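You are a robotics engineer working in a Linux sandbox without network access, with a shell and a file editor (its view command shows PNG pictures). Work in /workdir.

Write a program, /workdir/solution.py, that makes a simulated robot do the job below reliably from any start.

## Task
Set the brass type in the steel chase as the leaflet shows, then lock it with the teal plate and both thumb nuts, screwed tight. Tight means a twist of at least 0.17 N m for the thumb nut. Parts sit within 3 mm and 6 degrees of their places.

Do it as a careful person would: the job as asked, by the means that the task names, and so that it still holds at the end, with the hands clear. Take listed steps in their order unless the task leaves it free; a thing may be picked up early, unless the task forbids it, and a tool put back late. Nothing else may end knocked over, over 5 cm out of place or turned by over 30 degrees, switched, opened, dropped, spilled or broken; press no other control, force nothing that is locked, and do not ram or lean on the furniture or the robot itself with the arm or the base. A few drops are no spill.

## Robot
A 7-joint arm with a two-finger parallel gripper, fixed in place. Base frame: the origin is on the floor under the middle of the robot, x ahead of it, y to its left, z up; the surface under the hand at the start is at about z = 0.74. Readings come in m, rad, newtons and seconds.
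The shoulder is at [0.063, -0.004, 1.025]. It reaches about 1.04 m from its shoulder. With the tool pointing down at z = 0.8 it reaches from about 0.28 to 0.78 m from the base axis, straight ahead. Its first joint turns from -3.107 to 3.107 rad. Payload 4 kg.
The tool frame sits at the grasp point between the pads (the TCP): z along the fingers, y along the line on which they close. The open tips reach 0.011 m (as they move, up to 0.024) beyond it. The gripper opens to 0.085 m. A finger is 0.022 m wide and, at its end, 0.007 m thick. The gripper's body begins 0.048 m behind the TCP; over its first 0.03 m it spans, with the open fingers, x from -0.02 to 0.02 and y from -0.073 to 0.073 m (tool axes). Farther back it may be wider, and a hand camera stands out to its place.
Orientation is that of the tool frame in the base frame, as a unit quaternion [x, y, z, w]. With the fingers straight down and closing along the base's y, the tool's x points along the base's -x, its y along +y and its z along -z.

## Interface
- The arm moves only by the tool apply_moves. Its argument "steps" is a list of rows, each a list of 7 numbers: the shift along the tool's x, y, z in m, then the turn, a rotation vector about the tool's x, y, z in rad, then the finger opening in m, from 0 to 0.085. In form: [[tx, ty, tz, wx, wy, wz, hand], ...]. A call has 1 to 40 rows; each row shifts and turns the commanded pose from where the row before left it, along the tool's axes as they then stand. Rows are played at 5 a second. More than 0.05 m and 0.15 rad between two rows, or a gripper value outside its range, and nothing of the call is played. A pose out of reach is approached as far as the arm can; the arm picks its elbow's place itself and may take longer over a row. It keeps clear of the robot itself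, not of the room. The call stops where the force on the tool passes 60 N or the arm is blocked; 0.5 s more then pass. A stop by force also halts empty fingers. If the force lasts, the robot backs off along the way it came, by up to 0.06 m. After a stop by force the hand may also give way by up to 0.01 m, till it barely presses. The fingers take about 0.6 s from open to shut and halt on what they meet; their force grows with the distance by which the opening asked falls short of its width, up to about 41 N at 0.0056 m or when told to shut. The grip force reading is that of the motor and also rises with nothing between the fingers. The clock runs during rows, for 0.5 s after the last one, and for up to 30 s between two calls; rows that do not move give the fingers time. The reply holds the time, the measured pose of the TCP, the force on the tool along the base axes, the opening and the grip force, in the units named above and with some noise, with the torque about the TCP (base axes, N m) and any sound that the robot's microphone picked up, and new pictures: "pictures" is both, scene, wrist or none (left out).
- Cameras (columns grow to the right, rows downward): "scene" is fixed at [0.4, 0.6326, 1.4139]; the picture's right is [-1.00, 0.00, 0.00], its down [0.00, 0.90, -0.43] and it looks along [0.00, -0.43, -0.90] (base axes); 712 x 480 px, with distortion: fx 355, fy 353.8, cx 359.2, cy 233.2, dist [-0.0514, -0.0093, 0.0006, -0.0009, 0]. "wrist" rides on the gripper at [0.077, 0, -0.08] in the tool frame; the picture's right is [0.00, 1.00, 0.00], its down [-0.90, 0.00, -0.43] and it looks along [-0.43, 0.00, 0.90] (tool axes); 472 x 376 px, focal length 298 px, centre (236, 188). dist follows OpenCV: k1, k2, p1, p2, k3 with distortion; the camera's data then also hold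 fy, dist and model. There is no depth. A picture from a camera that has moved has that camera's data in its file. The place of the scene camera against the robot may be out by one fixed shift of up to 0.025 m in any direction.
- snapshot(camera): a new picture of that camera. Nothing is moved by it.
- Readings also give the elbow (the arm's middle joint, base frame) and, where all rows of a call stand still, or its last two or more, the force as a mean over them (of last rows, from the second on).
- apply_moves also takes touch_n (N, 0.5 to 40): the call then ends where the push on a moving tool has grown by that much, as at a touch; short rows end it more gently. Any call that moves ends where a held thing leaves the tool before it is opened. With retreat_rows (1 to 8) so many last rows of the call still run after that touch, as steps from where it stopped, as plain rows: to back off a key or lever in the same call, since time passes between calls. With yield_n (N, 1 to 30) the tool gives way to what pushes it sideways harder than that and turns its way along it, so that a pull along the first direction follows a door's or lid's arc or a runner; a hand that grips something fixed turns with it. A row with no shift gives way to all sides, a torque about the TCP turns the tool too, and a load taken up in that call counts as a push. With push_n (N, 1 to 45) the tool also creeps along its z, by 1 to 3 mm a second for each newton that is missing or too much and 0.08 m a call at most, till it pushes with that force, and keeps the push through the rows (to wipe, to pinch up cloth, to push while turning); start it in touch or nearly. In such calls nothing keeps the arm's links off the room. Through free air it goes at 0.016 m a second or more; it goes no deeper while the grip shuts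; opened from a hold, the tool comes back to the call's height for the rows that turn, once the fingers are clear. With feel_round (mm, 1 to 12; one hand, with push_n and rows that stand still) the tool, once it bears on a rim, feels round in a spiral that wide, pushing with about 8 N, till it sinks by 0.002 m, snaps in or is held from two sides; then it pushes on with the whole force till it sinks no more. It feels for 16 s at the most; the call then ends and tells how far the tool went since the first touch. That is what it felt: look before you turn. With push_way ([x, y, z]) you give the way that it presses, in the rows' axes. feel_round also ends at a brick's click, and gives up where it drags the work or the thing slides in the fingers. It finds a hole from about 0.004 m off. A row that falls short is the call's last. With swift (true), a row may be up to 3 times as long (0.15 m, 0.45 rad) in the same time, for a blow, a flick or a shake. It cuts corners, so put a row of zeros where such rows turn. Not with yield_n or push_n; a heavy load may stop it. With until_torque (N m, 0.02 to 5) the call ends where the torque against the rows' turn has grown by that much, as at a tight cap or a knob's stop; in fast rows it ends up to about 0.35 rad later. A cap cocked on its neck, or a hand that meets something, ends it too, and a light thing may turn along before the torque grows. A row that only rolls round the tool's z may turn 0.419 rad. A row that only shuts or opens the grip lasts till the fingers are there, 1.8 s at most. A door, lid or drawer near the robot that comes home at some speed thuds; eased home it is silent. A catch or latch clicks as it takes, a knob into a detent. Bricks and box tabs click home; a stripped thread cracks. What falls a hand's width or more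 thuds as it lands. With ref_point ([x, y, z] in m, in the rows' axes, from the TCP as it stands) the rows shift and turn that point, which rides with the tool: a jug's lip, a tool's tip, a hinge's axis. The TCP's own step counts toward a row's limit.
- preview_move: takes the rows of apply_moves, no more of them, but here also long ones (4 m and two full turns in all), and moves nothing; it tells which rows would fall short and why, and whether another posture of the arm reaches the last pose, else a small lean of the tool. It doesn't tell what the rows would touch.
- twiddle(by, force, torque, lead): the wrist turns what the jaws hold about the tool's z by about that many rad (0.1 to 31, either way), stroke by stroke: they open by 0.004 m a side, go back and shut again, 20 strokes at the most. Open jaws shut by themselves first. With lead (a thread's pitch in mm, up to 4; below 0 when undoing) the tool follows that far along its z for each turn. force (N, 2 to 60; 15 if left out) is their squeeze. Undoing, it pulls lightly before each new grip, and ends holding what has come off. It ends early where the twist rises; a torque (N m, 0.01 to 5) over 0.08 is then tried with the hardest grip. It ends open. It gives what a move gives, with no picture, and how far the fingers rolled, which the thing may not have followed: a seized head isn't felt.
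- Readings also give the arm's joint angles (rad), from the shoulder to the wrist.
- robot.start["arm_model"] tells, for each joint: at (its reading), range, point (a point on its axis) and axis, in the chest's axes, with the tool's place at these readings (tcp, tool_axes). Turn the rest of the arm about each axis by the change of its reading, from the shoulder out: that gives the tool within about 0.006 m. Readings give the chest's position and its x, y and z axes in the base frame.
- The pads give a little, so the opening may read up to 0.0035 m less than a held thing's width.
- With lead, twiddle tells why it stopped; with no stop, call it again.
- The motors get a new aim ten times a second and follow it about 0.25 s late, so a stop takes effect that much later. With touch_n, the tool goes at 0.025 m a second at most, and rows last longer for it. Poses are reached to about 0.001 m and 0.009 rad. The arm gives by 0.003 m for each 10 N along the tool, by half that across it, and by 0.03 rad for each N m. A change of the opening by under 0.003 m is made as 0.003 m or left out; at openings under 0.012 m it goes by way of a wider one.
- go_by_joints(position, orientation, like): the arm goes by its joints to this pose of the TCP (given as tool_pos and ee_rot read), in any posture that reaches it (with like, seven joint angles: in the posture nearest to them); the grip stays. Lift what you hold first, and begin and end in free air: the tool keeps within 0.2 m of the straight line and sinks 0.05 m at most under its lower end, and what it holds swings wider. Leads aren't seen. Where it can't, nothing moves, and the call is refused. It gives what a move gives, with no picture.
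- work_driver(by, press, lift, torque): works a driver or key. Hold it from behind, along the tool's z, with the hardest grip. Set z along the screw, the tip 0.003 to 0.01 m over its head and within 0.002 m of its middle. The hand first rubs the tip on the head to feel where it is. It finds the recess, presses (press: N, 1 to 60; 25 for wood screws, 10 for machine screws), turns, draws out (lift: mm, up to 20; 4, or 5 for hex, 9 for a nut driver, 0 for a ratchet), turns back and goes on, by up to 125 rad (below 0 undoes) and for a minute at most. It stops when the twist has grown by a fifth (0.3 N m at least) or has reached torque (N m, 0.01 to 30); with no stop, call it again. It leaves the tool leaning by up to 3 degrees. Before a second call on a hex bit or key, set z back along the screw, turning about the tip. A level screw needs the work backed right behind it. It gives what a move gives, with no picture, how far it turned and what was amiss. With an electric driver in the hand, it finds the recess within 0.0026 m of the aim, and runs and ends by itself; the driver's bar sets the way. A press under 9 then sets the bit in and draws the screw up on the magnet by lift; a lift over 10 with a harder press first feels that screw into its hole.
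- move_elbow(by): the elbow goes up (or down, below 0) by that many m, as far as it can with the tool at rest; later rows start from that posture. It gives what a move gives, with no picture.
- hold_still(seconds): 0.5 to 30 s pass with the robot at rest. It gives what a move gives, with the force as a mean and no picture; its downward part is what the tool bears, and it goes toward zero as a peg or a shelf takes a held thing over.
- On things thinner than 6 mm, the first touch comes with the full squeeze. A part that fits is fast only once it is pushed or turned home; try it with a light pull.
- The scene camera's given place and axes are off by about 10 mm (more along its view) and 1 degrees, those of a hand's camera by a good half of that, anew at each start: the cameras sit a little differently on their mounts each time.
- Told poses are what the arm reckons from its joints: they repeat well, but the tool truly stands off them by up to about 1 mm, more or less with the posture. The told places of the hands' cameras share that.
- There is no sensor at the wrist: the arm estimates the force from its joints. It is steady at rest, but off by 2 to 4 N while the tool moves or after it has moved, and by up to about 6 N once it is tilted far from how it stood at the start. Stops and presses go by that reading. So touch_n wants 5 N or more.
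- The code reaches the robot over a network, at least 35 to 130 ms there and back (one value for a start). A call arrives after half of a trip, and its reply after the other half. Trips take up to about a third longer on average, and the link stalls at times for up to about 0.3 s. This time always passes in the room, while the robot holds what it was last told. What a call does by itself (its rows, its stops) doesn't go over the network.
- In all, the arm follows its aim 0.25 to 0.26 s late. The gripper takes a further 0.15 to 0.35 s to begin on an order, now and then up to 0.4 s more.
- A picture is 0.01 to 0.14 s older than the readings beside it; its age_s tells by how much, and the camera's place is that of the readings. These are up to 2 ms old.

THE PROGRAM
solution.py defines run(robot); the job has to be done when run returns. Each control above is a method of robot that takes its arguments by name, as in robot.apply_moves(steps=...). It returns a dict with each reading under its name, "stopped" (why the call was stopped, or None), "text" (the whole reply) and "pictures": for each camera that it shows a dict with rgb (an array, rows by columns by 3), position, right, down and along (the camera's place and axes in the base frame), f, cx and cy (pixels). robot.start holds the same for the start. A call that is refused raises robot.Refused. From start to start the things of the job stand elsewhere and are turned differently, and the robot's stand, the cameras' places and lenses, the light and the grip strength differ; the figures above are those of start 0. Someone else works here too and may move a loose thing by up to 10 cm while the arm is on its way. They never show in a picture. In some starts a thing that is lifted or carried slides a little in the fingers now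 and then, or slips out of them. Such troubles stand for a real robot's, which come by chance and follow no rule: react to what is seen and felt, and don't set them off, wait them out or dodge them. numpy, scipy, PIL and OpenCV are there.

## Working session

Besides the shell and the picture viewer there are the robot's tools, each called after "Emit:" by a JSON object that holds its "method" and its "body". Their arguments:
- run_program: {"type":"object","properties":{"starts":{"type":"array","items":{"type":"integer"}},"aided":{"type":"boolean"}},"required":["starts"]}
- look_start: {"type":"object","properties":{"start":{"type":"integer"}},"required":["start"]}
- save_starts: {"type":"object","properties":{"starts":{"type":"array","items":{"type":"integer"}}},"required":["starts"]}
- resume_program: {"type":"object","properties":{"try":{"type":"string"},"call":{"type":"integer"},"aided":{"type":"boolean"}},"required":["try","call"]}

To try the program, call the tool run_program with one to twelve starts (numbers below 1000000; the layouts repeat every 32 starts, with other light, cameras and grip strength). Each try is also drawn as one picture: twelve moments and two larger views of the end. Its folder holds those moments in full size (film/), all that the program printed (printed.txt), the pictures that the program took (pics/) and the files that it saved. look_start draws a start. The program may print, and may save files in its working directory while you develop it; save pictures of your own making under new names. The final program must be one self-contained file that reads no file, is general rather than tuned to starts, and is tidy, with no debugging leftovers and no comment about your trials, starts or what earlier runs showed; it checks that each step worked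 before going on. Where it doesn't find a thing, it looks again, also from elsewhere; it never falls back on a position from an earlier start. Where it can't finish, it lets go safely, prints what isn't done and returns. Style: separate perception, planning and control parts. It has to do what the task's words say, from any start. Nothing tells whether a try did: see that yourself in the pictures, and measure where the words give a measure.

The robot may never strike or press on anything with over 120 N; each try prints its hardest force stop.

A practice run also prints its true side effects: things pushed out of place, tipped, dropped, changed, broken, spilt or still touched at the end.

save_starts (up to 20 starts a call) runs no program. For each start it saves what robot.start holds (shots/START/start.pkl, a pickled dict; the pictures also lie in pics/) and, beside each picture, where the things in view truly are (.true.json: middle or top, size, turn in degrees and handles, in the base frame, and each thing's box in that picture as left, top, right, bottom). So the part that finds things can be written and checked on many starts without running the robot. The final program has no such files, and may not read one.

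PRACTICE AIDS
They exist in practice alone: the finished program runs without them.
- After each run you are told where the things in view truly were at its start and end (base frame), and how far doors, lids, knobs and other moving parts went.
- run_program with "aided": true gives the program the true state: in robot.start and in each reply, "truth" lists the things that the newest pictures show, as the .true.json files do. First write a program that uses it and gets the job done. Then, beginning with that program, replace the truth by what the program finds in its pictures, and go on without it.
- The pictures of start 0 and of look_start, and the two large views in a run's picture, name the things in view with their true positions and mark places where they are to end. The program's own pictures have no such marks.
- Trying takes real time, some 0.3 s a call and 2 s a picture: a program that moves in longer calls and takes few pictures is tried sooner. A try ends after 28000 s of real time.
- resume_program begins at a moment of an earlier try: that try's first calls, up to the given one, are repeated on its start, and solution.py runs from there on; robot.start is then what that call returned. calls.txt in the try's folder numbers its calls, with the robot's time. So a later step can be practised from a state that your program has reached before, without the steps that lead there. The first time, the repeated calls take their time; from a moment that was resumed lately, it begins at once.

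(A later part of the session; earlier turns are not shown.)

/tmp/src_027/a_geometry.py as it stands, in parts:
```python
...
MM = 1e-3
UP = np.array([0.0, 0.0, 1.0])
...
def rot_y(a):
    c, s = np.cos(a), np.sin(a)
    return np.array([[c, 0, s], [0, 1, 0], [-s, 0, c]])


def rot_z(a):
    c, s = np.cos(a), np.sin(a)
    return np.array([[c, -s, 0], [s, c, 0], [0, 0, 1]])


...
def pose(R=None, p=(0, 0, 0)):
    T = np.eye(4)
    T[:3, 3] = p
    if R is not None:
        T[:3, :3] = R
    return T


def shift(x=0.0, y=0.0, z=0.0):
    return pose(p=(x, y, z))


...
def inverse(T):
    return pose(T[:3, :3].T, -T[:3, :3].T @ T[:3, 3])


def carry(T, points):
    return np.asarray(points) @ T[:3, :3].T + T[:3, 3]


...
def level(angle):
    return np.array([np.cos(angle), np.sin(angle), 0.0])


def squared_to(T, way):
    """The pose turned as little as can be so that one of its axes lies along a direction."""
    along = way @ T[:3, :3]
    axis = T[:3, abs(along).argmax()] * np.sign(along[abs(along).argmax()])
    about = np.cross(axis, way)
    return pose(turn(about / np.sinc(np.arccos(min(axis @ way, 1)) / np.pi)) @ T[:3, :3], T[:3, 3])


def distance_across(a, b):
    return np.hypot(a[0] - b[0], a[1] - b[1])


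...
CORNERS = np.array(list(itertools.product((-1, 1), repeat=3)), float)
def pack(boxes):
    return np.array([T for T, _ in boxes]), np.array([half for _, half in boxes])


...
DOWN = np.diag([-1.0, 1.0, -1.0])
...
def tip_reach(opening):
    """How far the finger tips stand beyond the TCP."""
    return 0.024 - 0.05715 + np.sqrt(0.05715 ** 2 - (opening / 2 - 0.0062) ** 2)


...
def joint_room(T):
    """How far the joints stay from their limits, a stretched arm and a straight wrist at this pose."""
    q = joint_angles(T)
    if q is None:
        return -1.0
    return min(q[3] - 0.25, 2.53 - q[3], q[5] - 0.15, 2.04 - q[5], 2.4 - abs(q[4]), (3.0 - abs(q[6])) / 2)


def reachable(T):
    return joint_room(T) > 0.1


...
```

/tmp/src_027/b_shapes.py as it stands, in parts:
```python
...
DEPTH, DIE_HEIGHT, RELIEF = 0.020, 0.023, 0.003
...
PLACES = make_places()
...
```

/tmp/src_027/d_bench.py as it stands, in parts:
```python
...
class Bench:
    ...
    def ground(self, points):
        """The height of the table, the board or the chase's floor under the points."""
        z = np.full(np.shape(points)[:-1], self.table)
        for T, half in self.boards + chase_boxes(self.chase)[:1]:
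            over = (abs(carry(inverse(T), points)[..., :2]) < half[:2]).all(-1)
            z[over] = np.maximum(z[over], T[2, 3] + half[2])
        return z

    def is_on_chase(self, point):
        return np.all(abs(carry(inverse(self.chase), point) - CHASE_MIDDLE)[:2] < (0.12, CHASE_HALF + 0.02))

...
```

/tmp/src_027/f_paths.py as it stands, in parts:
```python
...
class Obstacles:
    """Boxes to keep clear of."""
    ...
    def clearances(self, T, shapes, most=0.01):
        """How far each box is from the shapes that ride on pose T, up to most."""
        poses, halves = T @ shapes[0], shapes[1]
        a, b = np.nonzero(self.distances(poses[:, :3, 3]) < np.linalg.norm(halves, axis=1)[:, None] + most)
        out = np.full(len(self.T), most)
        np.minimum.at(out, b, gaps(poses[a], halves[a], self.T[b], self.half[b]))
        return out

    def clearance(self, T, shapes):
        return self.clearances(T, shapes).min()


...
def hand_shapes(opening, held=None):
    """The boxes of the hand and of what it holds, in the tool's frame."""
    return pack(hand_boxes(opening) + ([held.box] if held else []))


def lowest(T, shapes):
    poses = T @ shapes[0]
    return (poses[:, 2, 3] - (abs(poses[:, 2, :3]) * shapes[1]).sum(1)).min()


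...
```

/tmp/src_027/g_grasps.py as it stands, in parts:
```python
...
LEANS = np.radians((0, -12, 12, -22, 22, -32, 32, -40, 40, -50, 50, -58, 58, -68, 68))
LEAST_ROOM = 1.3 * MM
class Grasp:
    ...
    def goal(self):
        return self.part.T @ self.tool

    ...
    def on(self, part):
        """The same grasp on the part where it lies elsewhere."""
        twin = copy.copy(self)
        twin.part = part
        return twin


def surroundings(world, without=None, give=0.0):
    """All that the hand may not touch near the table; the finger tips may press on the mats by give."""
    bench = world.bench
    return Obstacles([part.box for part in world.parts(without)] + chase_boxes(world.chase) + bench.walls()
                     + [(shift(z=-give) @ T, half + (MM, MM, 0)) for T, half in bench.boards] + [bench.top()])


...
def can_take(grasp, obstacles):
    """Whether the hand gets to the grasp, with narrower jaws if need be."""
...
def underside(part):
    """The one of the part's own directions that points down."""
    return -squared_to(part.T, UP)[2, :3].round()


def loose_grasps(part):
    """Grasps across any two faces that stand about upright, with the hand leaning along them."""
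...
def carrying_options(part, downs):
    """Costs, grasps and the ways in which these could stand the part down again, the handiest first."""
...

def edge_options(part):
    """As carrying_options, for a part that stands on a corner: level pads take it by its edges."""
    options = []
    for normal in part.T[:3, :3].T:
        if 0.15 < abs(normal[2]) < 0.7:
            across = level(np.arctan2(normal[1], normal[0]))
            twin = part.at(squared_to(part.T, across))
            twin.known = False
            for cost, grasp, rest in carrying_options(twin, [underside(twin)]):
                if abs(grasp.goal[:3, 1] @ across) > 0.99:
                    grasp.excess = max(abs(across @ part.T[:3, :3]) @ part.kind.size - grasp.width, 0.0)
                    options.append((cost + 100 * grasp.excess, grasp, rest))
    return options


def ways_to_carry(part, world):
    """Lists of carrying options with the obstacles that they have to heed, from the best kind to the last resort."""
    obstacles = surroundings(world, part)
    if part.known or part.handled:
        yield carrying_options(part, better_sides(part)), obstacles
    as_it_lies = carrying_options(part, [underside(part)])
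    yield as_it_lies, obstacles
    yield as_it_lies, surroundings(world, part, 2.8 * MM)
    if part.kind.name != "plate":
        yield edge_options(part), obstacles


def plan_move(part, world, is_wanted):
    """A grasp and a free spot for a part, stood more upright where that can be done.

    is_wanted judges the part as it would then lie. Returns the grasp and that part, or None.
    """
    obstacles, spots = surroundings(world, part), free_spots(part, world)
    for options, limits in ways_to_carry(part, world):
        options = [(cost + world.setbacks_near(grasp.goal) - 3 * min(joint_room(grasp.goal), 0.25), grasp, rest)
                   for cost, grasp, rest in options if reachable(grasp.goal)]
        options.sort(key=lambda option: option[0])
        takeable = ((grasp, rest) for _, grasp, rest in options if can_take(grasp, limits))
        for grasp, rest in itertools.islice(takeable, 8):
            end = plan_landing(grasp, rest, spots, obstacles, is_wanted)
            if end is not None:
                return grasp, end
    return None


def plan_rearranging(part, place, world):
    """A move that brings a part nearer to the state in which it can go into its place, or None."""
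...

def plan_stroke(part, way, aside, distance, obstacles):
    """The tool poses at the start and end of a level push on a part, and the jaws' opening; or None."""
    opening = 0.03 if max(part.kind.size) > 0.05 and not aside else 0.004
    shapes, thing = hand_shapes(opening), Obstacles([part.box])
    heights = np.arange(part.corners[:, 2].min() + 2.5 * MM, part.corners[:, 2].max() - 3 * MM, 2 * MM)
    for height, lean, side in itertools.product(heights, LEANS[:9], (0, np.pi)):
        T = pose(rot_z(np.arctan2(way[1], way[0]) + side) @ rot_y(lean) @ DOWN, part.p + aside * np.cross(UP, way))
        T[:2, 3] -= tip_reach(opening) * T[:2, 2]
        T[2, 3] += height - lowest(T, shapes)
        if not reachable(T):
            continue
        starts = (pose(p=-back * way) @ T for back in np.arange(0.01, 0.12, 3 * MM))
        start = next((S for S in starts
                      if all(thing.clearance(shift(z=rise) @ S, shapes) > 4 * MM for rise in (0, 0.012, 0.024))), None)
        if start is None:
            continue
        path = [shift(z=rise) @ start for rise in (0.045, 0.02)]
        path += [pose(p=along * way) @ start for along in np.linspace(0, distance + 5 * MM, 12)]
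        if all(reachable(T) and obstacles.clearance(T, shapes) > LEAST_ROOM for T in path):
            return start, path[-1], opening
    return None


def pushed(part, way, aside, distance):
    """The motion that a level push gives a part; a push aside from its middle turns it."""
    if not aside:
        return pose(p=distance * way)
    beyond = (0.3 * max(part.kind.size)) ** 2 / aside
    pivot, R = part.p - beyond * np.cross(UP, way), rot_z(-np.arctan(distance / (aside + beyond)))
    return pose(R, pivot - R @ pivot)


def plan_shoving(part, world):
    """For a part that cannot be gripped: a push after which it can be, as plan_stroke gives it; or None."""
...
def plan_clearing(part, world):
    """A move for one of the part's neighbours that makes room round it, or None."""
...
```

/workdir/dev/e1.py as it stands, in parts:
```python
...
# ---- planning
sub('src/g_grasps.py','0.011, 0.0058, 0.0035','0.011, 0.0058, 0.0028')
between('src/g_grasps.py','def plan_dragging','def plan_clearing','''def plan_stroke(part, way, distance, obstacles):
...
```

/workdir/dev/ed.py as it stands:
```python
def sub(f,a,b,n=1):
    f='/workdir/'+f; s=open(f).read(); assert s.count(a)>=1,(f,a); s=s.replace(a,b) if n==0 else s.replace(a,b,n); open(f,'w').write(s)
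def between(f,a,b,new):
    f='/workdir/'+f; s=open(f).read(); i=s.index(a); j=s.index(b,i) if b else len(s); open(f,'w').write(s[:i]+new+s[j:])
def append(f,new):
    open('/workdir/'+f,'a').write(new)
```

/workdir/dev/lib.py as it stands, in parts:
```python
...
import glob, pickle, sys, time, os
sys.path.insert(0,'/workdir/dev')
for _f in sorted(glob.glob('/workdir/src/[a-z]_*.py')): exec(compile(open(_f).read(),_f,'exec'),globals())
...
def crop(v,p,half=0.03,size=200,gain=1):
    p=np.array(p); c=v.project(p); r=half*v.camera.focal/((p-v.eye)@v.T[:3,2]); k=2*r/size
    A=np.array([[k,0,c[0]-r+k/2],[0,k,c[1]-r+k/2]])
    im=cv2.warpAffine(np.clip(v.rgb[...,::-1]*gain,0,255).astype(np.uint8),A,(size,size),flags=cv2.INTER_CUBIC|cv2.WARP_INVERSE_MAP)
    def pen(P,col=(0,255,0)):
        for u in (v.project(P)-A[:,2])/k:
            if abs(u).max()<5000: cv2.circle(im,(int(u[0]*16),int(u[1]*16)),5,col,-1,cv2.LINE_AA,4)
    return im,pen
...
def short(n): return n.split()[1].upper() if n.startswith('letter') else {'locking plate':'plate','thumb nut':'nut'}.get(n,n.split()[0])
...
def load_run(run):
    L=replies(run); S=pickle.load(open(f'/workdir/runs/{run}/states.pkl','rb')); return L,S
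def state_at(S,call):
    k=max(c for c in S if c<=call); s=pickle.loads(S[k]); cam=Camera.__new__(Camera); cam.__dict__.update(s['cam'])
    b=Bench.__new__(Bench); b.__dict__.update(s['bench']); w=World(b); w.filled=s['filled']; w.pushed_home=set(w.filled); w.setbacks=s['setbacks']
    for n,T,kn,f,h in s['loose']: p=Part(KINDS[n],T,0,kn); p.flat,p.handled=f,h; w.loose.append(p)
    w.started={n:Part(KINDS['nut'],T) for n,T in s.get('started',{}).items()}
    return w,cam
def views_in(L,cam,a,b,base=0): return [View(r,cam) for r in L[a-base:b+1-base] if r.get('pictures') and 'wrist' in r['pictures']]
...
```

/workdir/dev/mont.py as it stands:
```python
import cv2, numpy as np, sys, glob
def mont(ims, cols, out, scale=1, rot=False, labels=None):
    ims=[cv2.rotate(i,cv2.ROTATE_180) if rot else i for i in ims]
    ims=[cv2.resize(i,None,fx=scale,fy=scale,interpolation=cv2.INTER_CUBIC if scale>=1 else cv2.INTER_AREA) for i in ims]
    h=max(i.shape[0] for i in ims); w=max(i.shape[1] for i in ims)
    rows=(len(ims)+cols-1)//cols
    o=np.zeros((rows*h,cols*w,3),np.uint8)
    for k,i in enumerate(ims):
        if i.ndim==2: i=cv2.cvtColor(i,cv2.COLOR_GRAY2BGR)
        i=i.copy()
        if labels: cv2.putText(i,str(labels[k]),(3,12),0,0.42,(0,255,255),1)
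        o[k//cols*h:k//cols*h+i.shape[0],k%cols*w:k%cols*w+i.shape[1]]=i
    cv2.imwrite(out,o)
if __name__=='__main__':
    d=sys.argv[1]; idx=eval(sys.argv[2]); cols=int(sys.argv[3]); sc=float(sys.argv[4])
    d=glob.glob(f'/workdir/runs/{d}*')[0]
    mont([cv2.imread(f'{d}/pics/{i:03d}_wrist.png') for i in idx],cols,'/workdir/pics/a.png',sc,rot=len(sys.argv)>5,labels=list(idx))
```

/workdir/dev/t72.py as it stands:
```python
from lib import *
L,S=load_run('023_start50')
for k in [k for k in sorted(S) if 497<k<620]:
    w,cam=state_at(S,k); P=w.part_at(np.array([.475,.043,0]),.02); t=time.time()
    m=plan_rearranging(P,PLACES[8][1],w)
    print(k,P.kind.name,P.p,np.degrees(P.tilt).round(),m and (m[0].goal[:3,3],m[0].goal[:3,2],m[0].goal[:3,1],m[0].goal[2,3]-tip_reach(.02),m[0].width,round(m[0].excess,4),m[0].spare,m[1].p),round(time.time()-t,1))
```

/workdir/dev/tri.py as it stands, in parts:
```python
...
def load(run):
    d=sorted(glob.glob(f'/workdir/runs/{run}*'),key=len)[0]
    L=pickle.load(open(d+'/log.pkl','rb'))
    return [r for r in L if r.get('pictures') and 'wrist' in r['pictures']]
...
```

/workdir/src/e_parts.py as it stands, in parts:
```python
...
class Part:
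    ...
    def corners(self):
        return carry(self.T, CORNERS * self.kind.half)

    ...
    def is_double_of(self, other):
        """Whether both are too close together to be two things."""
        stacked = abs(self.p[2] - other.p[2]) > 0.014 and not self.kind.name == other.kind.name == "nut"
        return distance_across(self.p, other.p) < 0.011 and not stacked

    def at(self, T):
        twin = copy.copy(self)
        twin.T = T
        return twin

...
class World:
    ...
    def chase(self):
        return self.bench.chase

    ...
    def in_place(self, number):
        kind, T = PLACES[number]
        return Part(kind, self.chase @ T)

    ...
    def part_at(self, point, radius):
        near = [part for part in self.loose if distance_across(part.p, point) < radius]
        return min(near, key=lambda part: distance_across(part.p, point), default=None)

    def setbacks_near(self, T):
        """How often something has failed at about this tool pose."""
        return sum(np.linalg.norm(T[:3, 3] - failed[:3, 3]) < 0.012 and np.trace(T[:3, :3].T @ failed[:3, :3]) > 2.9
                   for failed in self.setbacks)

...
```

```bash
cd /workdir; python3 - <<'E'
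import sys; sys.path.insert(0,'/workdir/dev')
from ed import *
between('src/g_grasps.py','def edge_options(','def ways_to_carry(','''def edge_options(part):
    """As carrying_options, for a part that stands on a corner: level pads reach past its outermost edges."""
    options = []
    for normal in part.T[:3, :3].T:
        if 0.15 < abs(normal[2]) < 0.7:
            across = level(np.arctan2(normal[1], normal[0]))
            twin = part.at(squared_to(part.T, across))
            twin.known = False
            edges = part.corners[np.argsort(part.corners @ across)].reshape(4, 2, 3).mean(1)[[0, -1]]
            for cost, grasp, rest in carrying_options(twin, [underside(twin)]):
                overlap = tip_reach(grasp.width) - carry(inverse(grasp.goal), edges)[:, 2].max()
                if abs(grasp.goal[:3, 1] @ across) > 0.99 and overlap > 1.5 * MM:
                    grasp.excess = max(abs(across @ part.T[:3, :3]) @ part.kind.size - grasp.width, 0.0)
                    options.append((cost + 100 * grasp.excess, grasp, rest))
    return options


''')
E
cd dev; cat > t80.py <<'E'
# all perceived states with a part that is not flat on the chase: what is planned?
from lib import *
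import glob
seen=[]; cases=[]
for run in sorted(os.path.basename(os.path.dirname(f)) for f in glob.glob('/workdir/runs/*/states.pkl')):
    if int(run[:3])<17: continue
    S=pickle.load(open(f'/workdir/runs/{run}/states.pkl','rb')); seen=[]
    for k in sorted(S):
        try: w,cam=state_at(S,k)
        except Exception as e: break
        for i,p in enumerate(w.loose):
            if not p.flat and p.kind.name not in('plate','nut') and w.bench.is_on_chase(p.p):
                if any(np.linalg.norm(p.p-q.p)<.002 and abs(p.tilt-q.tilt)<.15 and n==len(w.filled) for q,n in seen): continue
                if sum(np.linalg.norm(p.p-q.p)<.004 for q,n in seen)>2: continue
                seen.append((p,len(w.filled))); cases.append((run,k,i,S[k]))
print(len(cases)); pickle.dump(cases,open('wedged.pkl','wb'))
E
python3 t80.py; python3 t72.py | head -5
cat > t81.py <<'E'
from lib import *
cases=pickle.load(open('wedged.pkl','rb'))
a,b=int(sys.argv[1]),int(sys.argv[2])
for run,k,i,s in cases[a::b]:
    w,cam=state_at({k:s},k); p=w.loose[i]; w.setbacks=[]; t=time.time()
    place=next(T for o,T in PLACES if o is p.kind)
    m=plan_rearranging(p,place,w); how='grip' if m else None
    if m and m[0].excess: how='edge'
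    if not m and plan_clearing(p,w): how='clear'
    if not how:
        st=plan_shoving(p,w); how='NONE' if st is None else 'shove %s o%.0f'%((inverse(w.chase)[:3,:3]@(st[1]-st[0])[:3,3]*1000).round(),st[2]*1000)
    print(run,k,p.kind.name,p.known,(carry(inverse(w.chase),p.p)*1000).round(),np.degrees(p.tilt).round(),len(w.filled),how,round(time.time()-t,1),flush=True)
E
(python3 t81.py 0 2 > /tmp/a.txt &  python3 t81.py 1 2 > /tmp/b.txt; wait); cat /tmp/a.txt /tmp/b.txt | sort | grep -v " grip " ; cat /tmp/a.txt /tmp/b.txt | grep -c " grip "
```

```text
122
498 O [0.473 0.045 0.765] 136.0 None 3.5
506 O [0.473 0.045 0.765] 136.0 None 3.3
516 O [0.473 0.045 0.765] 136.0 None 3.4
535 K [0.476 0.043 0.762] 90.0 (array([0.476, 0.043, 0.785]), array([ 0.,  0., -1.]), array([ 0.009, -1.   , -0.   ]), np.float64(0.7616240279734703), np.float64(0.0184), 0.0, 0.015, array([0.614, 0.135, 0.75 ])) 0.4
556 O [0.473 0.045 0.765] 137.0 None 3.4
021_start1 844 spacer True [115.   1.  14.] 89.0 16 NONE 1.9
022_start35 1043 border False [160.  16.  10.] 169.0 19 NONE 7.7
022_start44 986 T False [105.   2.  13.] 149.0 12 clear 2.0
023_start33 1164 spacer True [115.  -1.  13.] 33.0 15 clear 3.7
023_start33 1171 spacer True [114.  34.  26.] 9.0 15 clear 2.3
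023_start33 1171 spacer True [116.   1.  22.] 20.0 15 clear 3.4
023_start33 1226 spacer True [116.  -1.   9.] 3.0 16 NONE 7.5
023_start33 1226 spacer True [116.  35.  10.] 26.0 16 NONE 7.2
023_start33 1326 spacer True [119.   1.  12.] 32.0 16 clear 2.9
023_start33 1332 spacer True [120.  37.  13.] 47.0 15 NONE 4.7
023_start33 1338 spacer True [119.  39.  15.] 37.0 15 NONE 4.7
023_start33 253 O False [64. 34. 13.] 140.0 3 NONE 2.5
023_start34 294 T True [106.  39.  14.] 59.0 5 edge 1.6
023_start41 138 K True [25. 35. 15.] 29.0 1 shove [125.   2.   0.] o4 2.3
023_start43 801 star True [ 64. -36.  14.] 48.0 15 shove [85.  0.  0.] o4 2.6
023_start49 206 A True [67. 36. 15.] 59.0 3 edge 2.5
023_start50 498 O False [  8. -39.  13.] 136.0 8 NONE 3.8
023_start50 656 T False [ 10. -37.  15.] 123.0 8 NONE 1.9
024_start50 498 O False [  8. -39.  13.] 136.0 8 NONE 3.8
027_start53 598 K False [82. -4. 13.] 142.0 11 clear 2.5
027_start54 350 T True [101.  40.  14.] 57.0 5 clear 1.8
027_start54 835 spacer True [116.  37.  13.] 57.0 12 clear 1.6
027_start55 418 Y True [85.  2. 16.] 54.0 11 shove [55.  0. -0.] o4 2.7
027_start55 448 spacer True [10. -1. 13.] 40.0 10 NONE 2.0
027_start55 614 spacer True [116.   1.  14.] 52.0 13 NONE 6.8
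027_start55 814 spacer True [114.  38.  16.] 13.0 15 clear 2.4
027_start56 1026 star True [ 62. -39.  14.] 60.0 15 NONE 3.6
027_start56 1138 K False [ 62. -38.  12.] 152.0 15 NONE 8.6
027_start56 681 leaf True [103.   2.  15.] 54.0 11 shove [35. -1.  0.] o4 2.8
027_start56 681 spacer True [10. 38. 11.] 66.0 11 NONE 1.3
027_start56 720 leaf True [102.   2.  14.] 54.0 12 shove [35. -2.  0.] o4 2.6
027_start56 757 spacer True [11. 38. 13.] 46.0 11 NONE 2.8
027_start57 122 K True [34. 40. 15.] 56.0 1 edge 1.3
027_start59 974 heart True [133.   3.  12.] 32.0 13 NONE 6.0
027_start60 326 A True [63. 35. 15.] 49.0 4 edge 0.9
027_start60 502 T True [108.  39.  14.] 58.0 5 edge 1.6
027_start61 130 spacer True [60.  2. 15.] 60.0 1 edge 1.7
027_start61 174 spacer True [61.  2. 15.] 60.0 2 edge 1.1
027_start61 98 spacer True [60.  2. 15.] 60.0 0 edge 1.5
027_start63 516 spacer True [10. -1. 11.] 49.0 8 NONE 1.2
027_start63 523 spacer True [ 8. -2. 13.] 62.0 8 NONE 1.5
81
```

```bash
cd /workdir/dev; cat > t82.py <<'E'
from lib import *
def opts(part,w):
    ob=surroundings(w,part); out=[]
    for normal in part.T[:3, :3].T:
        if 0.15 < abs(normal[2]) < 0.7:
            across = level(np.arctan2(normal[1], normal[0]))
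            twin = part.at(squared_to(part.T, across)); twin.known = False
            low,high=part.kind.body; C=carry(part.T,(low+high)/2+CORNERS*(high-low)/2)
            edges = C[np.argsort(C @ across)].reshape(4, 2, 3).mean(1)[[0, -1]]
            for cost, grasp, rest in carrying_options(twin, [underside(twin)]):
                overlap = tip_reach(grasp.width) - carry(inverse(grasp.goal), edges)[:, 2]
                grasp.excess = max(abs(across @ part.T[:3, :3]) @ part.kind.size - grasp.width, 0.0)
                if abs(grasp.goal[:3, 1] @ across) > 0.99 and can_take(grasp,ob): out.append((round(cost,2),(overlap*1000).round(1),(inverse(w.chase)[:3,:3]@across).round(2),round(grasp.goal[2,2],2),grasp.spare,round(grasp.excess*1000,1)))
    return out
for run,ks,xy in (('023_start50',(498,),(.475,.043,0)),('027_start53',(605,630,696,760),(.56,.121,0))):
    L,S=load_run(run)
    for k in ks:
        w,cam=state_at(S,k); P=w.part_at(np.array(xy),.02); o=opts(P,w); print(run,k,P.kind.name,P.known,carry(inverse(w.chase),P.p)*1000,np.degrees(P.tilt).round(),len(o))
        for r in sorted(o,key=lambda r:r[0])[:2]+sorted(o,key=lambda r:-r[1].min())[:2]: print('   ',r)
E
python3 t82.py; cat ../runs/024_start50/dev.txt | head -20 | cut -c1-200; sed -n '/^#605 /,/^#800 /p' ../runs/027_start53/dev.txt | grep -v " check " | cut -c1-200 | head -60
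```

```text
023_start50 498 O False [  8.11  -39.184  12.846] 136.0 124
    (np.float64(0.27), array([ 6.4, -2.9]), array([-0.86,  0.51, -0.  ]), np.float64(-0.96), 0.015, np.float64(11.0))
    (np.float64(0.27), array([ 6.4, -2.9]), array([-0.86,  0.51, -0.  ]), np.float64(-0.96), 0.015, np.float64(11.0))
    (np.float64(0.51), array([6.9, 1.2]), array([-0.86,  0.51, -0.  ]), np.float64(-1.0), 0.015, np.float64(11.0))
    (np.float64(0.51), array([6.9, 1.2]), array([-0.86,  0.51, -0.  ]), np.float64(-1.0), 0.015, np.float64(11.0))
027_start53 605 K False [82.612 -3.256 13.677] 139.0 4
    (np.float64(0.6), array([-3.9, -1.8]), array([0.04, 1.  , 0.  ]), np.float64(-1.0), 0.01, np.float64(10.2))
    (np.float64(0.6), array([-3.9, -1.8]), array([0.04, 1.  , 0.  ]), np.float64(-1.0), 0.01, np.float64(10.2))
    (np.float64(0.6), array([-3.9, -1.8]), array([0.04, 1.  , 0.  ]), np.float64(-1.0), 0.01, np.float64(10.2))
    (np.float64(0.6), array([-3.9, -1.8]), array([0.04, 1.  , 0.  ]), np.float64(-1.0), 0.01, np.float64(10.2))
027_start53 630 K False [82.263 -2.98  12.963] 146.0 2
    (np.float64(0.6), array([-0.2, -5.3]), array([ 0.01, -1.  , -0.  ]), np.float64(-1.0), 0.01, np.float64(9.5))
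    (np.float64(0.6), array([-0.2, -5.3]), array([ 0.01, -1.  , -0.  ]), np.float64(-1.0), 0.01, np.float64(9.5))
    (np.float64(0.6), array([-0.2, -5.3]), array([ 0.01, -1.  , -0.  ]), np.float64(-1.0), 0.01, np.float64(9.5))
    (np.float64(0.6), array([-0.2, -5.3]), array([ 0.01, -1.  , -0.  ]), np.float64(-1.0), 0.01, np.float64(9.5))
027_start53 696 K False [81.79  -2.338 12.684] 146.0 2
    (np.float64(0.6), array([-5.5, -0.1]), array([0., 1., 0.]), np.float64(-1.0), 0.01, np.float64(9.7))
    (np.float64(0.6), array([-5.5, -0.1]), array([0., 1., 0.]), np.float64(-1.0), 0.01, np.float64(9.7))
    (np.float64(0.6), array([-5.5, -0.1]), array([0., 1., 0.]), np.float64(-1.0), 0.01, np.float64(9.7))
    (np.float64(0.6), array([-5.5, -0.1]), array([0., 1., 0.]), np.float64(-1.0), 0.01, np.float64(9.7))
027_start53 760 K False [82.441 -2.099 12.903] 140.0 2
    (np.float64(0.6), array([-4. , -1.7]), array([0.02, 1.  , 0.  ]), np.float64(-1.0), 0.01, np.float64(10.8))
    (np.float64(0.6), array([-4. , -1.7]), array([0.02, 1.  , 0.  ]), np.float64(-1.0), 0.01, np.float64(10.8))
    (np.float64(0.6), array([-4. , -1.7]), array([0.02, 1.  , 0.  ]), np.float64(-1.0), 0.01, np.float64(10.8))
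    (np.float64(0.6), array([-4. , -1.7]), array([0.02, 1.  , 0.  ]), np.float64(-1.0), 0.01, np.float64(10.8))
#498 == place 8 heart cpu 1
#506  check 1 True [0.1 0.1 0.3] [-0.1 -0.  -0.1]
#506  check 7 True [ 0.2  0.2 -0.3] [-0.1 -0.  -0.1]
#506  examine heart@[512  31 764] t0 -> None d 
#506 == place 8 heart cpu 3
#516  examine O?@[387 155 752] t180f -> U@[386 155 750] t90f d [-1.7  0.2 -1.5]
#516 == place 8 heart cpu 4
#525  check 7 True [ 0.5 -0.  -0.1] [ 0.  -0.2 -0. ]
#525  examine O?@[473  45 765] t136 -> O?@[473  45 766] t135 d [-0.1 -0.2  0.7]
#528  hover [0. 0. 0.] [0. 0. 0.] lean 16 spare 15
#532  took w20.4 [-1.4  0.   0. ] [ 0.   0.1 -0. ] F [-2.2  2.6 -0.5]
#534  let go F [-2.7  0.6 -0.6] p [611.8 125.  770.2]
#536  put O?@[614 135 752] t180f lean 22
#536 == place 8 heart cpu 12
#546  examine O?@[614 135 752] t180f -> heart@[614 136 748] t90f d [-0.   1.  -3.6]
#549  hover [-0.  0.  0.] [-0.2 -0.  -0. ] lean 32 spare 7
#553  took w20.0 [-0.2  0.  -0.2] [ 0.   0.1 -0. ] F [ 0.1 -1.3 -2.6]
#555  let go F [-1.8 -0.5  3.4] p [616.7 150.5 764.9]
#557  put heart@[614 171 752] t0f lean 57
#557 == place 8 heart cpu 14
#605  examine Y@[562 122 763] t0 -> K?@[559 121 765] t139 d [-3.3 -0.9  2.2]
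#605 == place 11 Y cpu 148
#614  examine K?@[559 121 765] t139 -> K?@[559 121 765] t140 d [-0.2  0.2 -0.2]
#617  hover [0. 0. 0.] [0. 0. 0.] lean 1 spare 10
#620  MISHAP the fingers did not shut on the K
#620  search [558.9 121.2 765.1]
#630   found ['K?@[559 121 765] t146', 'spacer@[522 119 762] t90f']
#630 == place 11 Y cpu 163
#639  examine K?@[559 121 765] t146 -> K?@[559 121 765] t144 d [-0.1  0.2  0.5]
#641  hover [0. 0. 0.] [0. 0. 0.] lean 1 spare 10
#644  MISHAP the fingers did not shut on the K
#644  search [559.3 121.4 765.1]
#653   found ['spacer@[522 119 762] t90f']
#653 == place 11 Y cpu 185
#653 sweep
#696 == place 11 Y cpu 215
#705  examine K?@[560 121 764] t146 -> K?@[560 122 765] t145 d [-0.1  0.1  0.5]
#707  hover [0. 0. 0.] [0. 0. 0.] lean 1 spare 10
#710  MISHAP the fingers did not shut on the K
#710  search [559.9 121.6 764.8]
#720   found ['spacer@[522 119 762] t90f']
#720 == place 11 Y cpu 230
#720 sweep
#760 == place 11 Y cpu 248
#768  examine K?@[560 121 765] t140 -> T?@[558 121 767] t140 d [-1.7  0.   2.1]
#770  hover [0. 0. 0.] [0. 0. 0.] lean 21 spare 10
#773  MISHAP the fingers did not shut on the T
#773  search [558.5 121.3 766.6]
#783   found ['spacer@[522 119 762] t90f', 'K?@[560 121 764] t146']
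#783 == place 11 Y cpu 260
#793  examine K?@[560 121 764] t146 -> K?@[560 121 765] t144 d [-0.1  0.1  0.5]
#796  hover [0. 0. 0.] [0. 0. 0.] lean 1 spare 10
#799  MISHAP the fingers did not shut on the K
#799  search [559.6 121.4 765. ]
#810   found ['K?@[560 121 765] t142', 'spacer@[522 119 762] t90f']
#810 == place 11 Y cpu 271
#819  examine K?@[560 121 765] t142 -> K?@[560 121 765] t141 d [0.  0.2 0.5]
#821  hover [0. 0. 0.] [0. 0. 0.] lean 1 spare 10
#824  MISHAP the fingers did not shut on the K
#824  search [560.3 121.4 765.3]
#833   found ['spacer@[522 119 762] t90f', 'K?@[560 121 765] t147']
#833 == place 11 Y cpu 282
#843  examine K?@[560 121 765] t147 -> K?@[560 121 765] t145 d [-0.1  0.2  0.2]
#846  hover [0. 0. 0.] [0. 0. 0.] lean 0 spare 10
#849  MISHAP the fingers did not shut on the K
#849  search [559.8 121.3 765. ]
#860   found ['K?@[559 121 765] t145', 'spacer@[522 119 762] t90f']
#860 == place 11 Y cpu 294
#870  examine K?@[559 121 765] t145 -> K?@[559 122 765] t143 d [0.  0.2 0.5]
#873  hover [0. 0. 0.] [0. 0. 0.] lean 2 spare 10
#876  MISHAP the fingers did not shut on the K
#876  search [559.5 121.5 765.1]
#886   found ['spacer@[522 119 762] t0f', 'K?@[560 121 765] t146']
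#886 == place 11 Y cpu 311
#897  examine K?@[560 121 765] t146 -> O?@[560 122 765] t145 d [0.2 0.6 0.1]
#900  hover [0. 0. 0.] [0. 0. 0.] lean 0 spare 10
#903  MISHAP the fingers did not shut on the O
#903  search [560.1 121.5 764.7]
#914   found ['spacer@[522 119 762] t90f', 'K?@[560 121 765] t145']
#914 == place 11 Y cpu 321
```

```bash
cd /workdir; python3 - <<'E'
import sys; sys.path.insert(0,'/workdir/dev')
from ed import *
between('src/g_grasps.py','def edge_options(','def ways_to_carry(','''def edge_options(part):
    """As carrying_options, for a part that stands on a corner: level pads reach past its middle, onto its edges."""
    options = []
    for normal in part.T[:3, :3].T:
        if 0.15 < abs(normal[2]) < 0.7:
            across = level(np.arctan2(normal[1], normal[0]))
            twin = part.at(squared_to(part.T, across))
            twin.known = False
            for cost, grasp, rest in carrying_options(twin, [underside(twin)]):
                if abs(grasp.goal[:3, 1] @ across) > 0.99 and inverse(grasp.tool)[2, 3] < tip_reach(grasp.width):
                    grasp.excess = max(abs(across @ part.T[:3, :3]) @ part.kind.size - grasp.width, 0.0)
                    options.append((cost + 100 * grasp.excess, grasp, rest))
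    return options


''')
sub('src/g_grasps.py','''                   for cost, grasp, rest in options if reachable(grasp.goal)]''','''                   for cost, grasp, rest in options if reachable(grasp.goal) and world.setbacks_near(grasp.goal) < 3]''')
between('src/g_grasps.py','def plan_stroke(','def pushed(','''def plan_stroke(part, way, aside, distance, obstacles):
    """The tool poses at the start and end of a level push on a part, and the jaws' opening; or None.

    Where shut fingers do not get behind the part, they pass along both sides of a row and catch its corners.
    """
    thing = Obstacles([part.box])
    openings = (0.03,) if max(part.kind.size) > 0.05 and not aside else (0.004, DEPTH + 3 * MM)
    low, high = part.corners[:, 2].min(), part.corners[:, 2].max()
    heights = np.append(np.arange(low + 2.5 * MM, high - 3 * MM, 2 * MM), high - 2.5 * MM)
    for opening, height, lean, side in itertools.product(openings, heights, LEANS[:9], (0, np.pi)):
        shapes = hand_shapes(opening)
        T = pose(rot_z(np.arctan2(way[1], way[0]) + side) @ rot_y(lean) @ DOWN, part.p + aside * np.cross(UP, way))
        T[:2, 3] -= tip_reach(opening) * T[:2, 2]
        T[2, 3] += height - lowest(T, shapes)
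        if not reachable(T) or thing.clearance(T, shapes) > -MM:
            continue
        starts = (pose(p=-back * way) @ T for back in np.arange(0.01, 0.12, 3 * MM))
        start = next((S for S in starts
                      if all(thing.clearance(shift(z=rise) @ S, shapes) > 4 * MM for rise in (0, 0.012, 0.024))), None)
        if start is None:
            continue
        path = [shift(z=rise) @ start for rise in (0.045, 0.02)]
        path += [pose(p=along * way) @ start for along in np.linspace(0, distance + 5 * MM, 12)]
        if all(reachable(T) and obstacles.clearance(T, shapes) > LEAST_ROOM for T in path):
            return start, path[-1], opening
    return None


''')
E
cd dev; cp /tmp/a.txt /tmp/a0.txt; cp /tmp/b.txt /tmp/b0.txt; cat /tmp/a0.txt /tmp/b0.txt | grep -v " grip " | awk '{print $1,$2,$3}' > /tmp/hard.txt
sed -i 's/^    w,cam=state_at({k:s},k); p=w.loose\[i\]; w.setbacks=\[\]; t=time.time()/&\n    if f"{run} {k} {p.kind.name}\\n" not in open("\/tmp\/hard.txt").read(): continue\n    w.filled={n for n in w.filled if not p.is_double_of(w.in_place(n))}/' t81.py
(python3 t81.py 0 2 > /tmp/a.txt &  python3 t81.py 1 2 > /tmp/b.txt; wait); cat /tmp/a.txt /tmp/b.txt | sort
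```

```text
021_start1 844 spacer True [115.   1.  14.] 89.0 16 NONE 1.8
022_start35 1043 border False [160.  16.  10.] 169.0 19 NONE 8.0
022_start44 986 T False [105.   2.  13.] 149.0 12 clear 2.2
023_start33 1164 spacer True [115.  -1.  13.] 33.0 15 clear 4.2
023_start33 1171 spacer True [114.  34.  26.] 9.0 15 clear 2.5
023_start33 1171 spacer True [116.   1.  22.] 20.0 15 clear 4.0
023_start33 1171 spacer True [96. 30. 39.] 22.0 15 grip 0.4
023_start33 1226 spacer True [116.  -1.   9.] 3.0 16 NONE 7.7
023_start33 1226 spacer True [116.  35.  10.] 26.0 16 NONE 8.2
023_start33 1326 spacer True [119.   1.  12.] 32.0 16 clear 3.0
023_start33 1332 spacer True [120.  37.  13.] 47.0 15 NONE 5.4
023_start33 1338 spacer True [119.  39.  15.] 37.0 15 NONE 5.5
023_start33 253 O False [64. 34. 13.] 140.0 3 edge 0.9
023_start34 294 T True [106.  39.  14.] 59.0 5 edge 1.4
023_start41 138 K True [25. 35. 15.] 29.0 1 edge 1.5
023_start43 801 star True [ 64. -36.  14.] 48.0 15 shove [85.  0.  0.] o4 2.9
023_start49 206 A True [67. 36. 15.] 59.0 3 edge 2.3
023_start50 498 O False [  8. -39.  13.] 136.0 8 edge 3.6
023_start50 656 T False [ 10. -37.  15.] 123.0 8 edge 2.5
024_start50 498 O False [  8. -39.  13.] 136.0 8 edge 3.8
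027_start53 598 K False [82. -4. 13.] 142.0 11 clear 3.0
027_start54 350 T True [101.  40.  14.] 57.0 5 edge 1.5
027_start54 835 spacer True [116.  37.  13.] 57.0 12 edge 1.8
027_start55 418 Y True [85.  2. 16.] 54.0 11 shove [55.  0. -0.] o4 3.0
027_start55 448 spacer True [10. -1. 13.] 40.0 10 NONE 2.4
027_start55 614 spacer True [116.   1.  14.] 52.0 13 NONE 7.9
027_start55 814 spacer True [114.  38.  16.] 13.0 15 clear 2.9
027_start56 1026 star True [ 62. -39.  14.] 60.0 15 shove [85. -1.  0.] o4 3.9
027_start56 1138 K False [ 62. -38.  12.] 152.0 15 NONE 9.7
027_start56 681 leaf True [103.   2.  15.] 54.0 11 shove [35. -1.  0.] o4 2.7
027_start56 681 spacer True [10. 38. 11.] 66.0 11 NONE 1.4
027_start56 720 leaf True [102.   2.  14.] 54.0 12 shove [35. -2.  0.] o4 3.1
027_start56 757 spacer True [11. 38. 13.] 46.0 11 NONE 3.7
027_start57 122 K True [34. 40. 15.] 56.0 1 edge 1.8
027_start59 974 heart True [133.   3.  12.] 32.0 13 NONE 7.2
027_start60 326 A True [63. 35. 15.] 49.0 4 edge 1.0
027_start60 502 T True [108.  39.  14.] 58.0 5 edge 1.4
027_start61 130 spacer True [60.  2. 15.] 60.0 1 edge 1.6
027_start61 174 spacer True [61.  2. 15.] 60.0 2 edge 1.9
027_start61 98 spacer True [60.  2. 15.] 60.0 0 edge 1.8
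027_start63 516 spacer True [10. -1. 11.] 49.0 8 NONE 1.1
027_start63 523 spacer True [ 8. -2. 13.] 62.0 8 NONE 2.5
```

```bash
cd /workdir/dev; cat > t83.py <<'E'
from lib import *
cases=pickle.load(open('wedged.pkl','rb'))
want={('027_start55',614),('027_start53',598),('027_start63',516),('027_start56',1138),('027_start59',974)}
for run,k,i,s in cases:
    if (run,k) not in want: continue
    w,cam=state_at({k:s},k); part=w.loose[i]; w.setbacks=[]; w.filled={n for n in w.filled if not part.is_double_of(w.in_place(n))}
    print(run,k,part.kind.name,(inverse(w.chase)@part.T)[:3].round(3).tolist(),sorted(w.filled),[(q.kind.name,(carry(inverse(w.chase),q.p)*1000).round()) for q in w.loose if q is not part and distance_across(q.p,part.p)<.07])
    if k==598: w.loose=[part]
    world=w
    obstacles, body = surroundings(world, part), pack([(np.eye(4), part.kind.half)])
    allowed = np.minimum(obstacles.clearances(part.T, body), 0) - 1.5 * MM
    rest = part.at(squared_to(part.T, UP))
    grasps = sorted(loose_grasps(rest), key=lambda grasp: grasp.cost)
    grasps = list({grasp.tool[:3, :3].round(2).tobytes(): grasp for grasp in reversed(grasps)}.values())
    way=w.chase[:3,0]
    for distance in (0.015, 0.03, 0.05, 0.08, 0.12):
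        path = [pushed(part, way, 0, along) @ part.T for along in np.arange(4 * MM, distance, 4 * MM)]
        end = rest.at(pushed(part, way, 0, distance) @ rest.T)
        end.T[2, 3] += world.bench.ground(end.corners).max() - end.corners[:, 2].min()
        st=plan_stroke(part,way,0,distance,obstacles)
        print('  ',distance,'endclear',round(obstacles.clearance(end.T, body)*1000,1),'path',any((obstacles.clearances(T, body) < allowed).any() for T in path),'take',any(can_take(grasp.on(end), obstacles) for grasp in grasps if joint_room(end.T @ grasp.tool) > 0.2),'stroke',st and (carry(inverse(w.chase),st[0][:3,3])*1000,st[0][2,2].round(2),st[2]))
E
python3 t83.py; grep -n "def ground" -A22 ../src/d_bench.py; grep -n "def gaps" -A22 ../src/a_geometry.py
```

```text
027_start53 598 K [[1.0, -0.02, -0.017, 0.082], [-0.026, -0.785, -0.618, -0.004], [-0.001, 0.619, -0.786, 0.013]] [0, 1, 2, 3, 4, 5, 6, 7, 8, 9, 10] [('spacer', array([ 84., -41.,  10.]))]
   0.015 endclear -3.0 path False take False stroke (array([57.443, -3.513, 48.317]), np.float64(-1.0), 0.004)
   0.03 endclear -3.0 path False take True stroke (array([57.443, -3.513, 48.317]), np.float64(-1.0), 0.004)
   0.05 endclear -0.2 path False take True stroke (array([57.443, -3.513, 48.317]), np.float64(-1.0), 0.004)
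   0.08 endclear 0.0 path False take True stroke (array([57.443, -3.513, 48.317]), np.float64(-1.0), 0.004)
   0.12 endclear -0.0 path False take True stroke (array([57.443, -3.513, 48.317]), np.float64(-1.0), 0.004)
027_start55 614 spacer [[0.002, -1.0, -0.002, 0.116], [-0.618, -0.003, 0.786, 0.001], [-0.786, -0.0, -0.618, 0.014]] [0, 1, 2, 3, 4, 5, 6, 7, 8, 9, 10, 11, 12] []
   0.015 endclear 0.0 path False take True stroke None
   0.03 endclear 0.0 path False take True stroke None
   0.05 endclear 0.0 path False take True stroke None
   0.08 endclear 0.0 path False take True stroke None
   0.12 endclear 0.0 path False take True stroke None
027_start56 1138 K [[-1.0, 0.007, 0.009, 0.062], [0.002, 0.88, -0.474, -0.038], [-0.011, -0.474, -0.88, 0.012]] [0, 1, 2, 3, 4, 5, 6, 7, 8, 9, 10, 11, 12, 13, 14] [('border', array([ 45., -37.,  11.]))]
   0.015 endclear -3.8 path False take False stroke None
   0.03 endclear -0.0 path False take False stroke None
   0.05 endclear -0.0 path False take False stroke None
   0.08 endclear 0.0 path False take True stroke None
   0.12 endclear 0.0 path True take True stroke None
027_start59 974 heart [[0.014, 0.851, -0.524, 0.133], [-1.0, 0.001, -0.024, 0.003], [-0.02, 0.525, 0.851, 0.012]] [0, 1, 2, 3, 4, 5, 6, 7, 8, 9, 10, 11, 14] [('spacer', array([144.,   2.,  10.])), ('T', array([145., -26.,   8.]))]
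   0.015 endclear -14.6 path True take False stroke (array([98.574,  3.072, 38.652]), np.float64(-0.77), 0.004)
   0.03 endclear 0.0 path True take False stroke (array([104.901,   3.072,  45.16 ]), np.float64(-1.0), 0.004)
   0.05 endclear 0.0 path True take True stroke (array([104.901,   3.072,  45.16 ]), np.float64(-1.0), 0.004)
   0.08 endclear -0.0 path True take True stroke (array([104.901,   3.072,  45.16 ]), np.float64(-1.0), 0.004)
   0.12 endclear -0.0 path True take True stroke (array([104.901,   3.072,  45.16 ]), np.float64(-1.0), 0.004)
027_start63 516 spacer [[0.088, -0.995, 0.036, 0.01], [-0.654, -0.031, 0.756, -0.001], [-0.751, -0.09, -0.654, 0.011]] [0, 1, 2, 3, 4, 5, 6, 8] []
   0.015 endclear -14.0 path True take False stroke (array([-18.408,  -0.858,  34.407]), np.float64(-1.0), 0.004)
   0.03 endclear -0.3 path True take False stroke None
   0.05 endclear -0.1 path True take True stroke None
   0.08 endclear -0.1 path True take True stroke None
   0.12 endclear -0.1 path True take True stroke None
83:    def ground(self, points):
84-        """The height of the table, the board or the chase's floor under the points."""
85-        z = np.full(np.shape(points)[:-1], self.table)
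86-        for T, half in self.boards + chase_boxes(self.chase)[:1]:
87-            over = (abs(carry(inverse(T), points)[..., :2]) < half[:2]).all(-1)
88-            z[over] = np.maximum(z[over], T[2, 3] + half[2])
89-        return z
90-
91-    def is_on_chase(self, point):
92-        return np.all(abs(carry(inverse(self.chase), point) - CHASE_MIDDLE)[:2] < (0.12, CHASE_HALF + 0.02))
93-
94-    def walls(self):
95-        """What may stand round the table, and the leaflet with some room to spare."""
96-        x, y = self.middle[:2]
97-        sides = [box((x - 1, y + s * (self.SIDE - 0.01), 0), (x + 1, y + s, 2)) for s in (-1, 1)]
98-        return sides + [(T, half + 8 * MM) for T, half in self.leaflet]
99-
100-    def top(self, height=0.0):
101-        """The table as a box, raised by a height."""
102-        return box((*self.low - 0.02, 0.5), (*self.high + 0.5, self.table + height))
103-
104-    def open_pixels(self, view):
105-        """Where the picture shows the table and what lies on it."""
109:def gaps(Ta, half_a, Tb, half_b):
110-    """The gaps between pairs of boxes, along the axis that parts them best; below zero they overlap."""
111-    A, B = Ta[:, :3, :3].transpose(0, 2, 1), Tb[:, :3, :3].transpose(0, 2, 1)
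112-    crossed = np.cross(A[:, :, None], B[:, None]).reshape(-1, 9, 3)
113-    sizes = np.linalg.norm(crossed, axis=2, keepdims=True)
114-    axes = np.concatenate([A, B, np.where(sizes > 0.05, crossed / (sizes + 1e-12), A[:, :1])], 1)
115-    apart = abs(axes @ (Tb[:, :3, 3:] - Ta[:, :3, 3:]))
116-    extents = abs(axes @ Ta[:, :3, :3]) @ half_a[..., None] + abs(axes @ Tb[:, :3, :3]) @ half_b[..., None]
117-    return (apart - extents).max((1, 2))
118-
119-
120-def hidden(points, eye, boxes):
121-    """Which points lie behind one of the boxes, seen from eye."""
122-    out = np.zeros(len(points), bool)
123-    for T, half in boxes:
124-        start = (points - T[:3, 3]) @ T[:3, :3]
125-        way = (eye - T[:3, 3]) @ T[:3, :3] - start
126-        way = np.where(abs(way) < 1e-12, 1e-12, way)
127-        a, b = (3e-5 - half - start) / way, (half - 3e-5 - start) / way
128-        out |= np.maximum(np.minimum(a, b).max(1), 0) < np.minimum(np.maximum(a, b).min(1), 1)
129-    return out
130-
131-
```

```bash
cd /workdir/dev; cat > t84.py <<'E'
from lib import *
L,S=load_run('027_start59'); ks=sorted(S)
for k in ks[-12:]:
    w,cam=state_at(S,k)
    print(k,[(p.kind.name+('' if p.known else '?'),(carry(inverse(w.chase),p.p)*1000).round().tolist(),int(np.degrees(p.tilt))) for p in w.loose if w.bench.is_on_chase(p.p)])
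k=ks[-2]; w,cam=state_at(S,ks[-1]); V=views_in(L,cam,k,ks[-1])
c=carry(w.chase,(.142,0,.01))
print([(short(t['name']),(carry(inverse(w.chase),np.array(t['centre']))*1000).round().tolist(),t['tilt'],t['yaw']) for r in L[k:ks[-1]] if r.get('truth') for t in r['truth'] if distance_across(t['centre'],c)<.04][:5])
cv2.imwrite('/tmp/v.png',np.hstack([crop(v,c,.06,330,1.3)[0] for v in V[:4]]))
E
python3 t84.py; tail -30 ../runs/027_start59/dev.txt | grep -v " check " | cut -c1-220
```

```text
883 [('K?', [62.0, -21.0, 19.0], 91)]
890 [('T?', [63.0, -22.0, 21.0], 90)]
914 [('K?', [145.0, -26.0, 9.0], 89), ('spacer', [145.0, 2.0, 10.0], 0), ('leaf', [129.0, 1.0, 12.0], 0)]
921 [('K?', [146.0, -26.0, 9.0], 89), ('spacer', [145.0, 2.0, 10.0], 0), ('leaf', [129.0, 1.0, 12.0], 0)]
938 [('T?', [145.0, -26.0, 8.0], 90), ('spacer', [145.0, 2.0, 10.0], 0), ('T?', [129.0, 1.0, 12.0], 0)]
956 [('K?', [145.0, -26.0, 9.0], 90), ('spacer', [144.0, 2.0, 10.0], 0), ('leaf', [129.0, 1.0, 12.0], 0)]
974 [('spacer', [144.0, 2.0, 10.0], 0), ('T?', [145.0, -26.0, 8.0], 90), ('heart', [133.0, 3.0, 12.0], 31)]
990 [('T?', [145.0, -26.0, 8.0], 90), ('spacer', [145.0, 2.0, 10.0], 0), ('K?', [133.0, 1.0, 12.0], 0)]
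999 [('leaf', [129.0, 1.0, 12.0], 0), ('heart', [146.0, -26.0, 8.0], 90), ('spacer', [145.0, 2.0, 10.0], 0)]
1017 [('T?', [145.0, -26.0, 8.0], 90), ('spacer', [145.0, 2.0, 10.0], 0), ('leaf', [129.0, 1.0, 12.0], 0)]
1035 [('spacer', [144.0, 2.0, 10.0], 0), ('T?', [145.0, -26.0, 8.0], 90), ('leaf', [129.0, 1.0, 12.0], 0)]
1052 [('T?', [145.0, -26.0, 8.0], 90), ('spacer', [144.0, 2.0, 10.0], 0), ('heart', [129.0, 1.0, 12.0], 0)]
[('spacer', [145.0, 2.0, 11.0], 180, -79.0), ('leaf', [129.0, 1.0, 13.0], 0, -79.0), ('star', [146.0, -26.0, 10.0], 90, -118.0), ('spacer', [145.0, 2.0, 11.0], 180, -79.0), ('leaf', [129.0, 1.0, 13.0], 0, -79.0)]
#1043  search [563.  124.7 762.7]
#1052   found ['T?@[536 108 759] t90f', 'spacer@[564 109 761] t0f', 'heart@[563 125 763] t0f']
#1052 == place 12 leaf cpu 322
#1062  examine T?@[536 108 759] t90f -> leaf@[536 108 760] t90f d [-0.  -0.2  0.7]
#1062  MISHAP there is no way to take the leaf
#1062  search [535.8 108.2 760. ]
#1072   found ['T?@[536 108 759] t90f', 'spacer@[564 109 761] t0f', 'leaf@[563 125 763] t0f']
```

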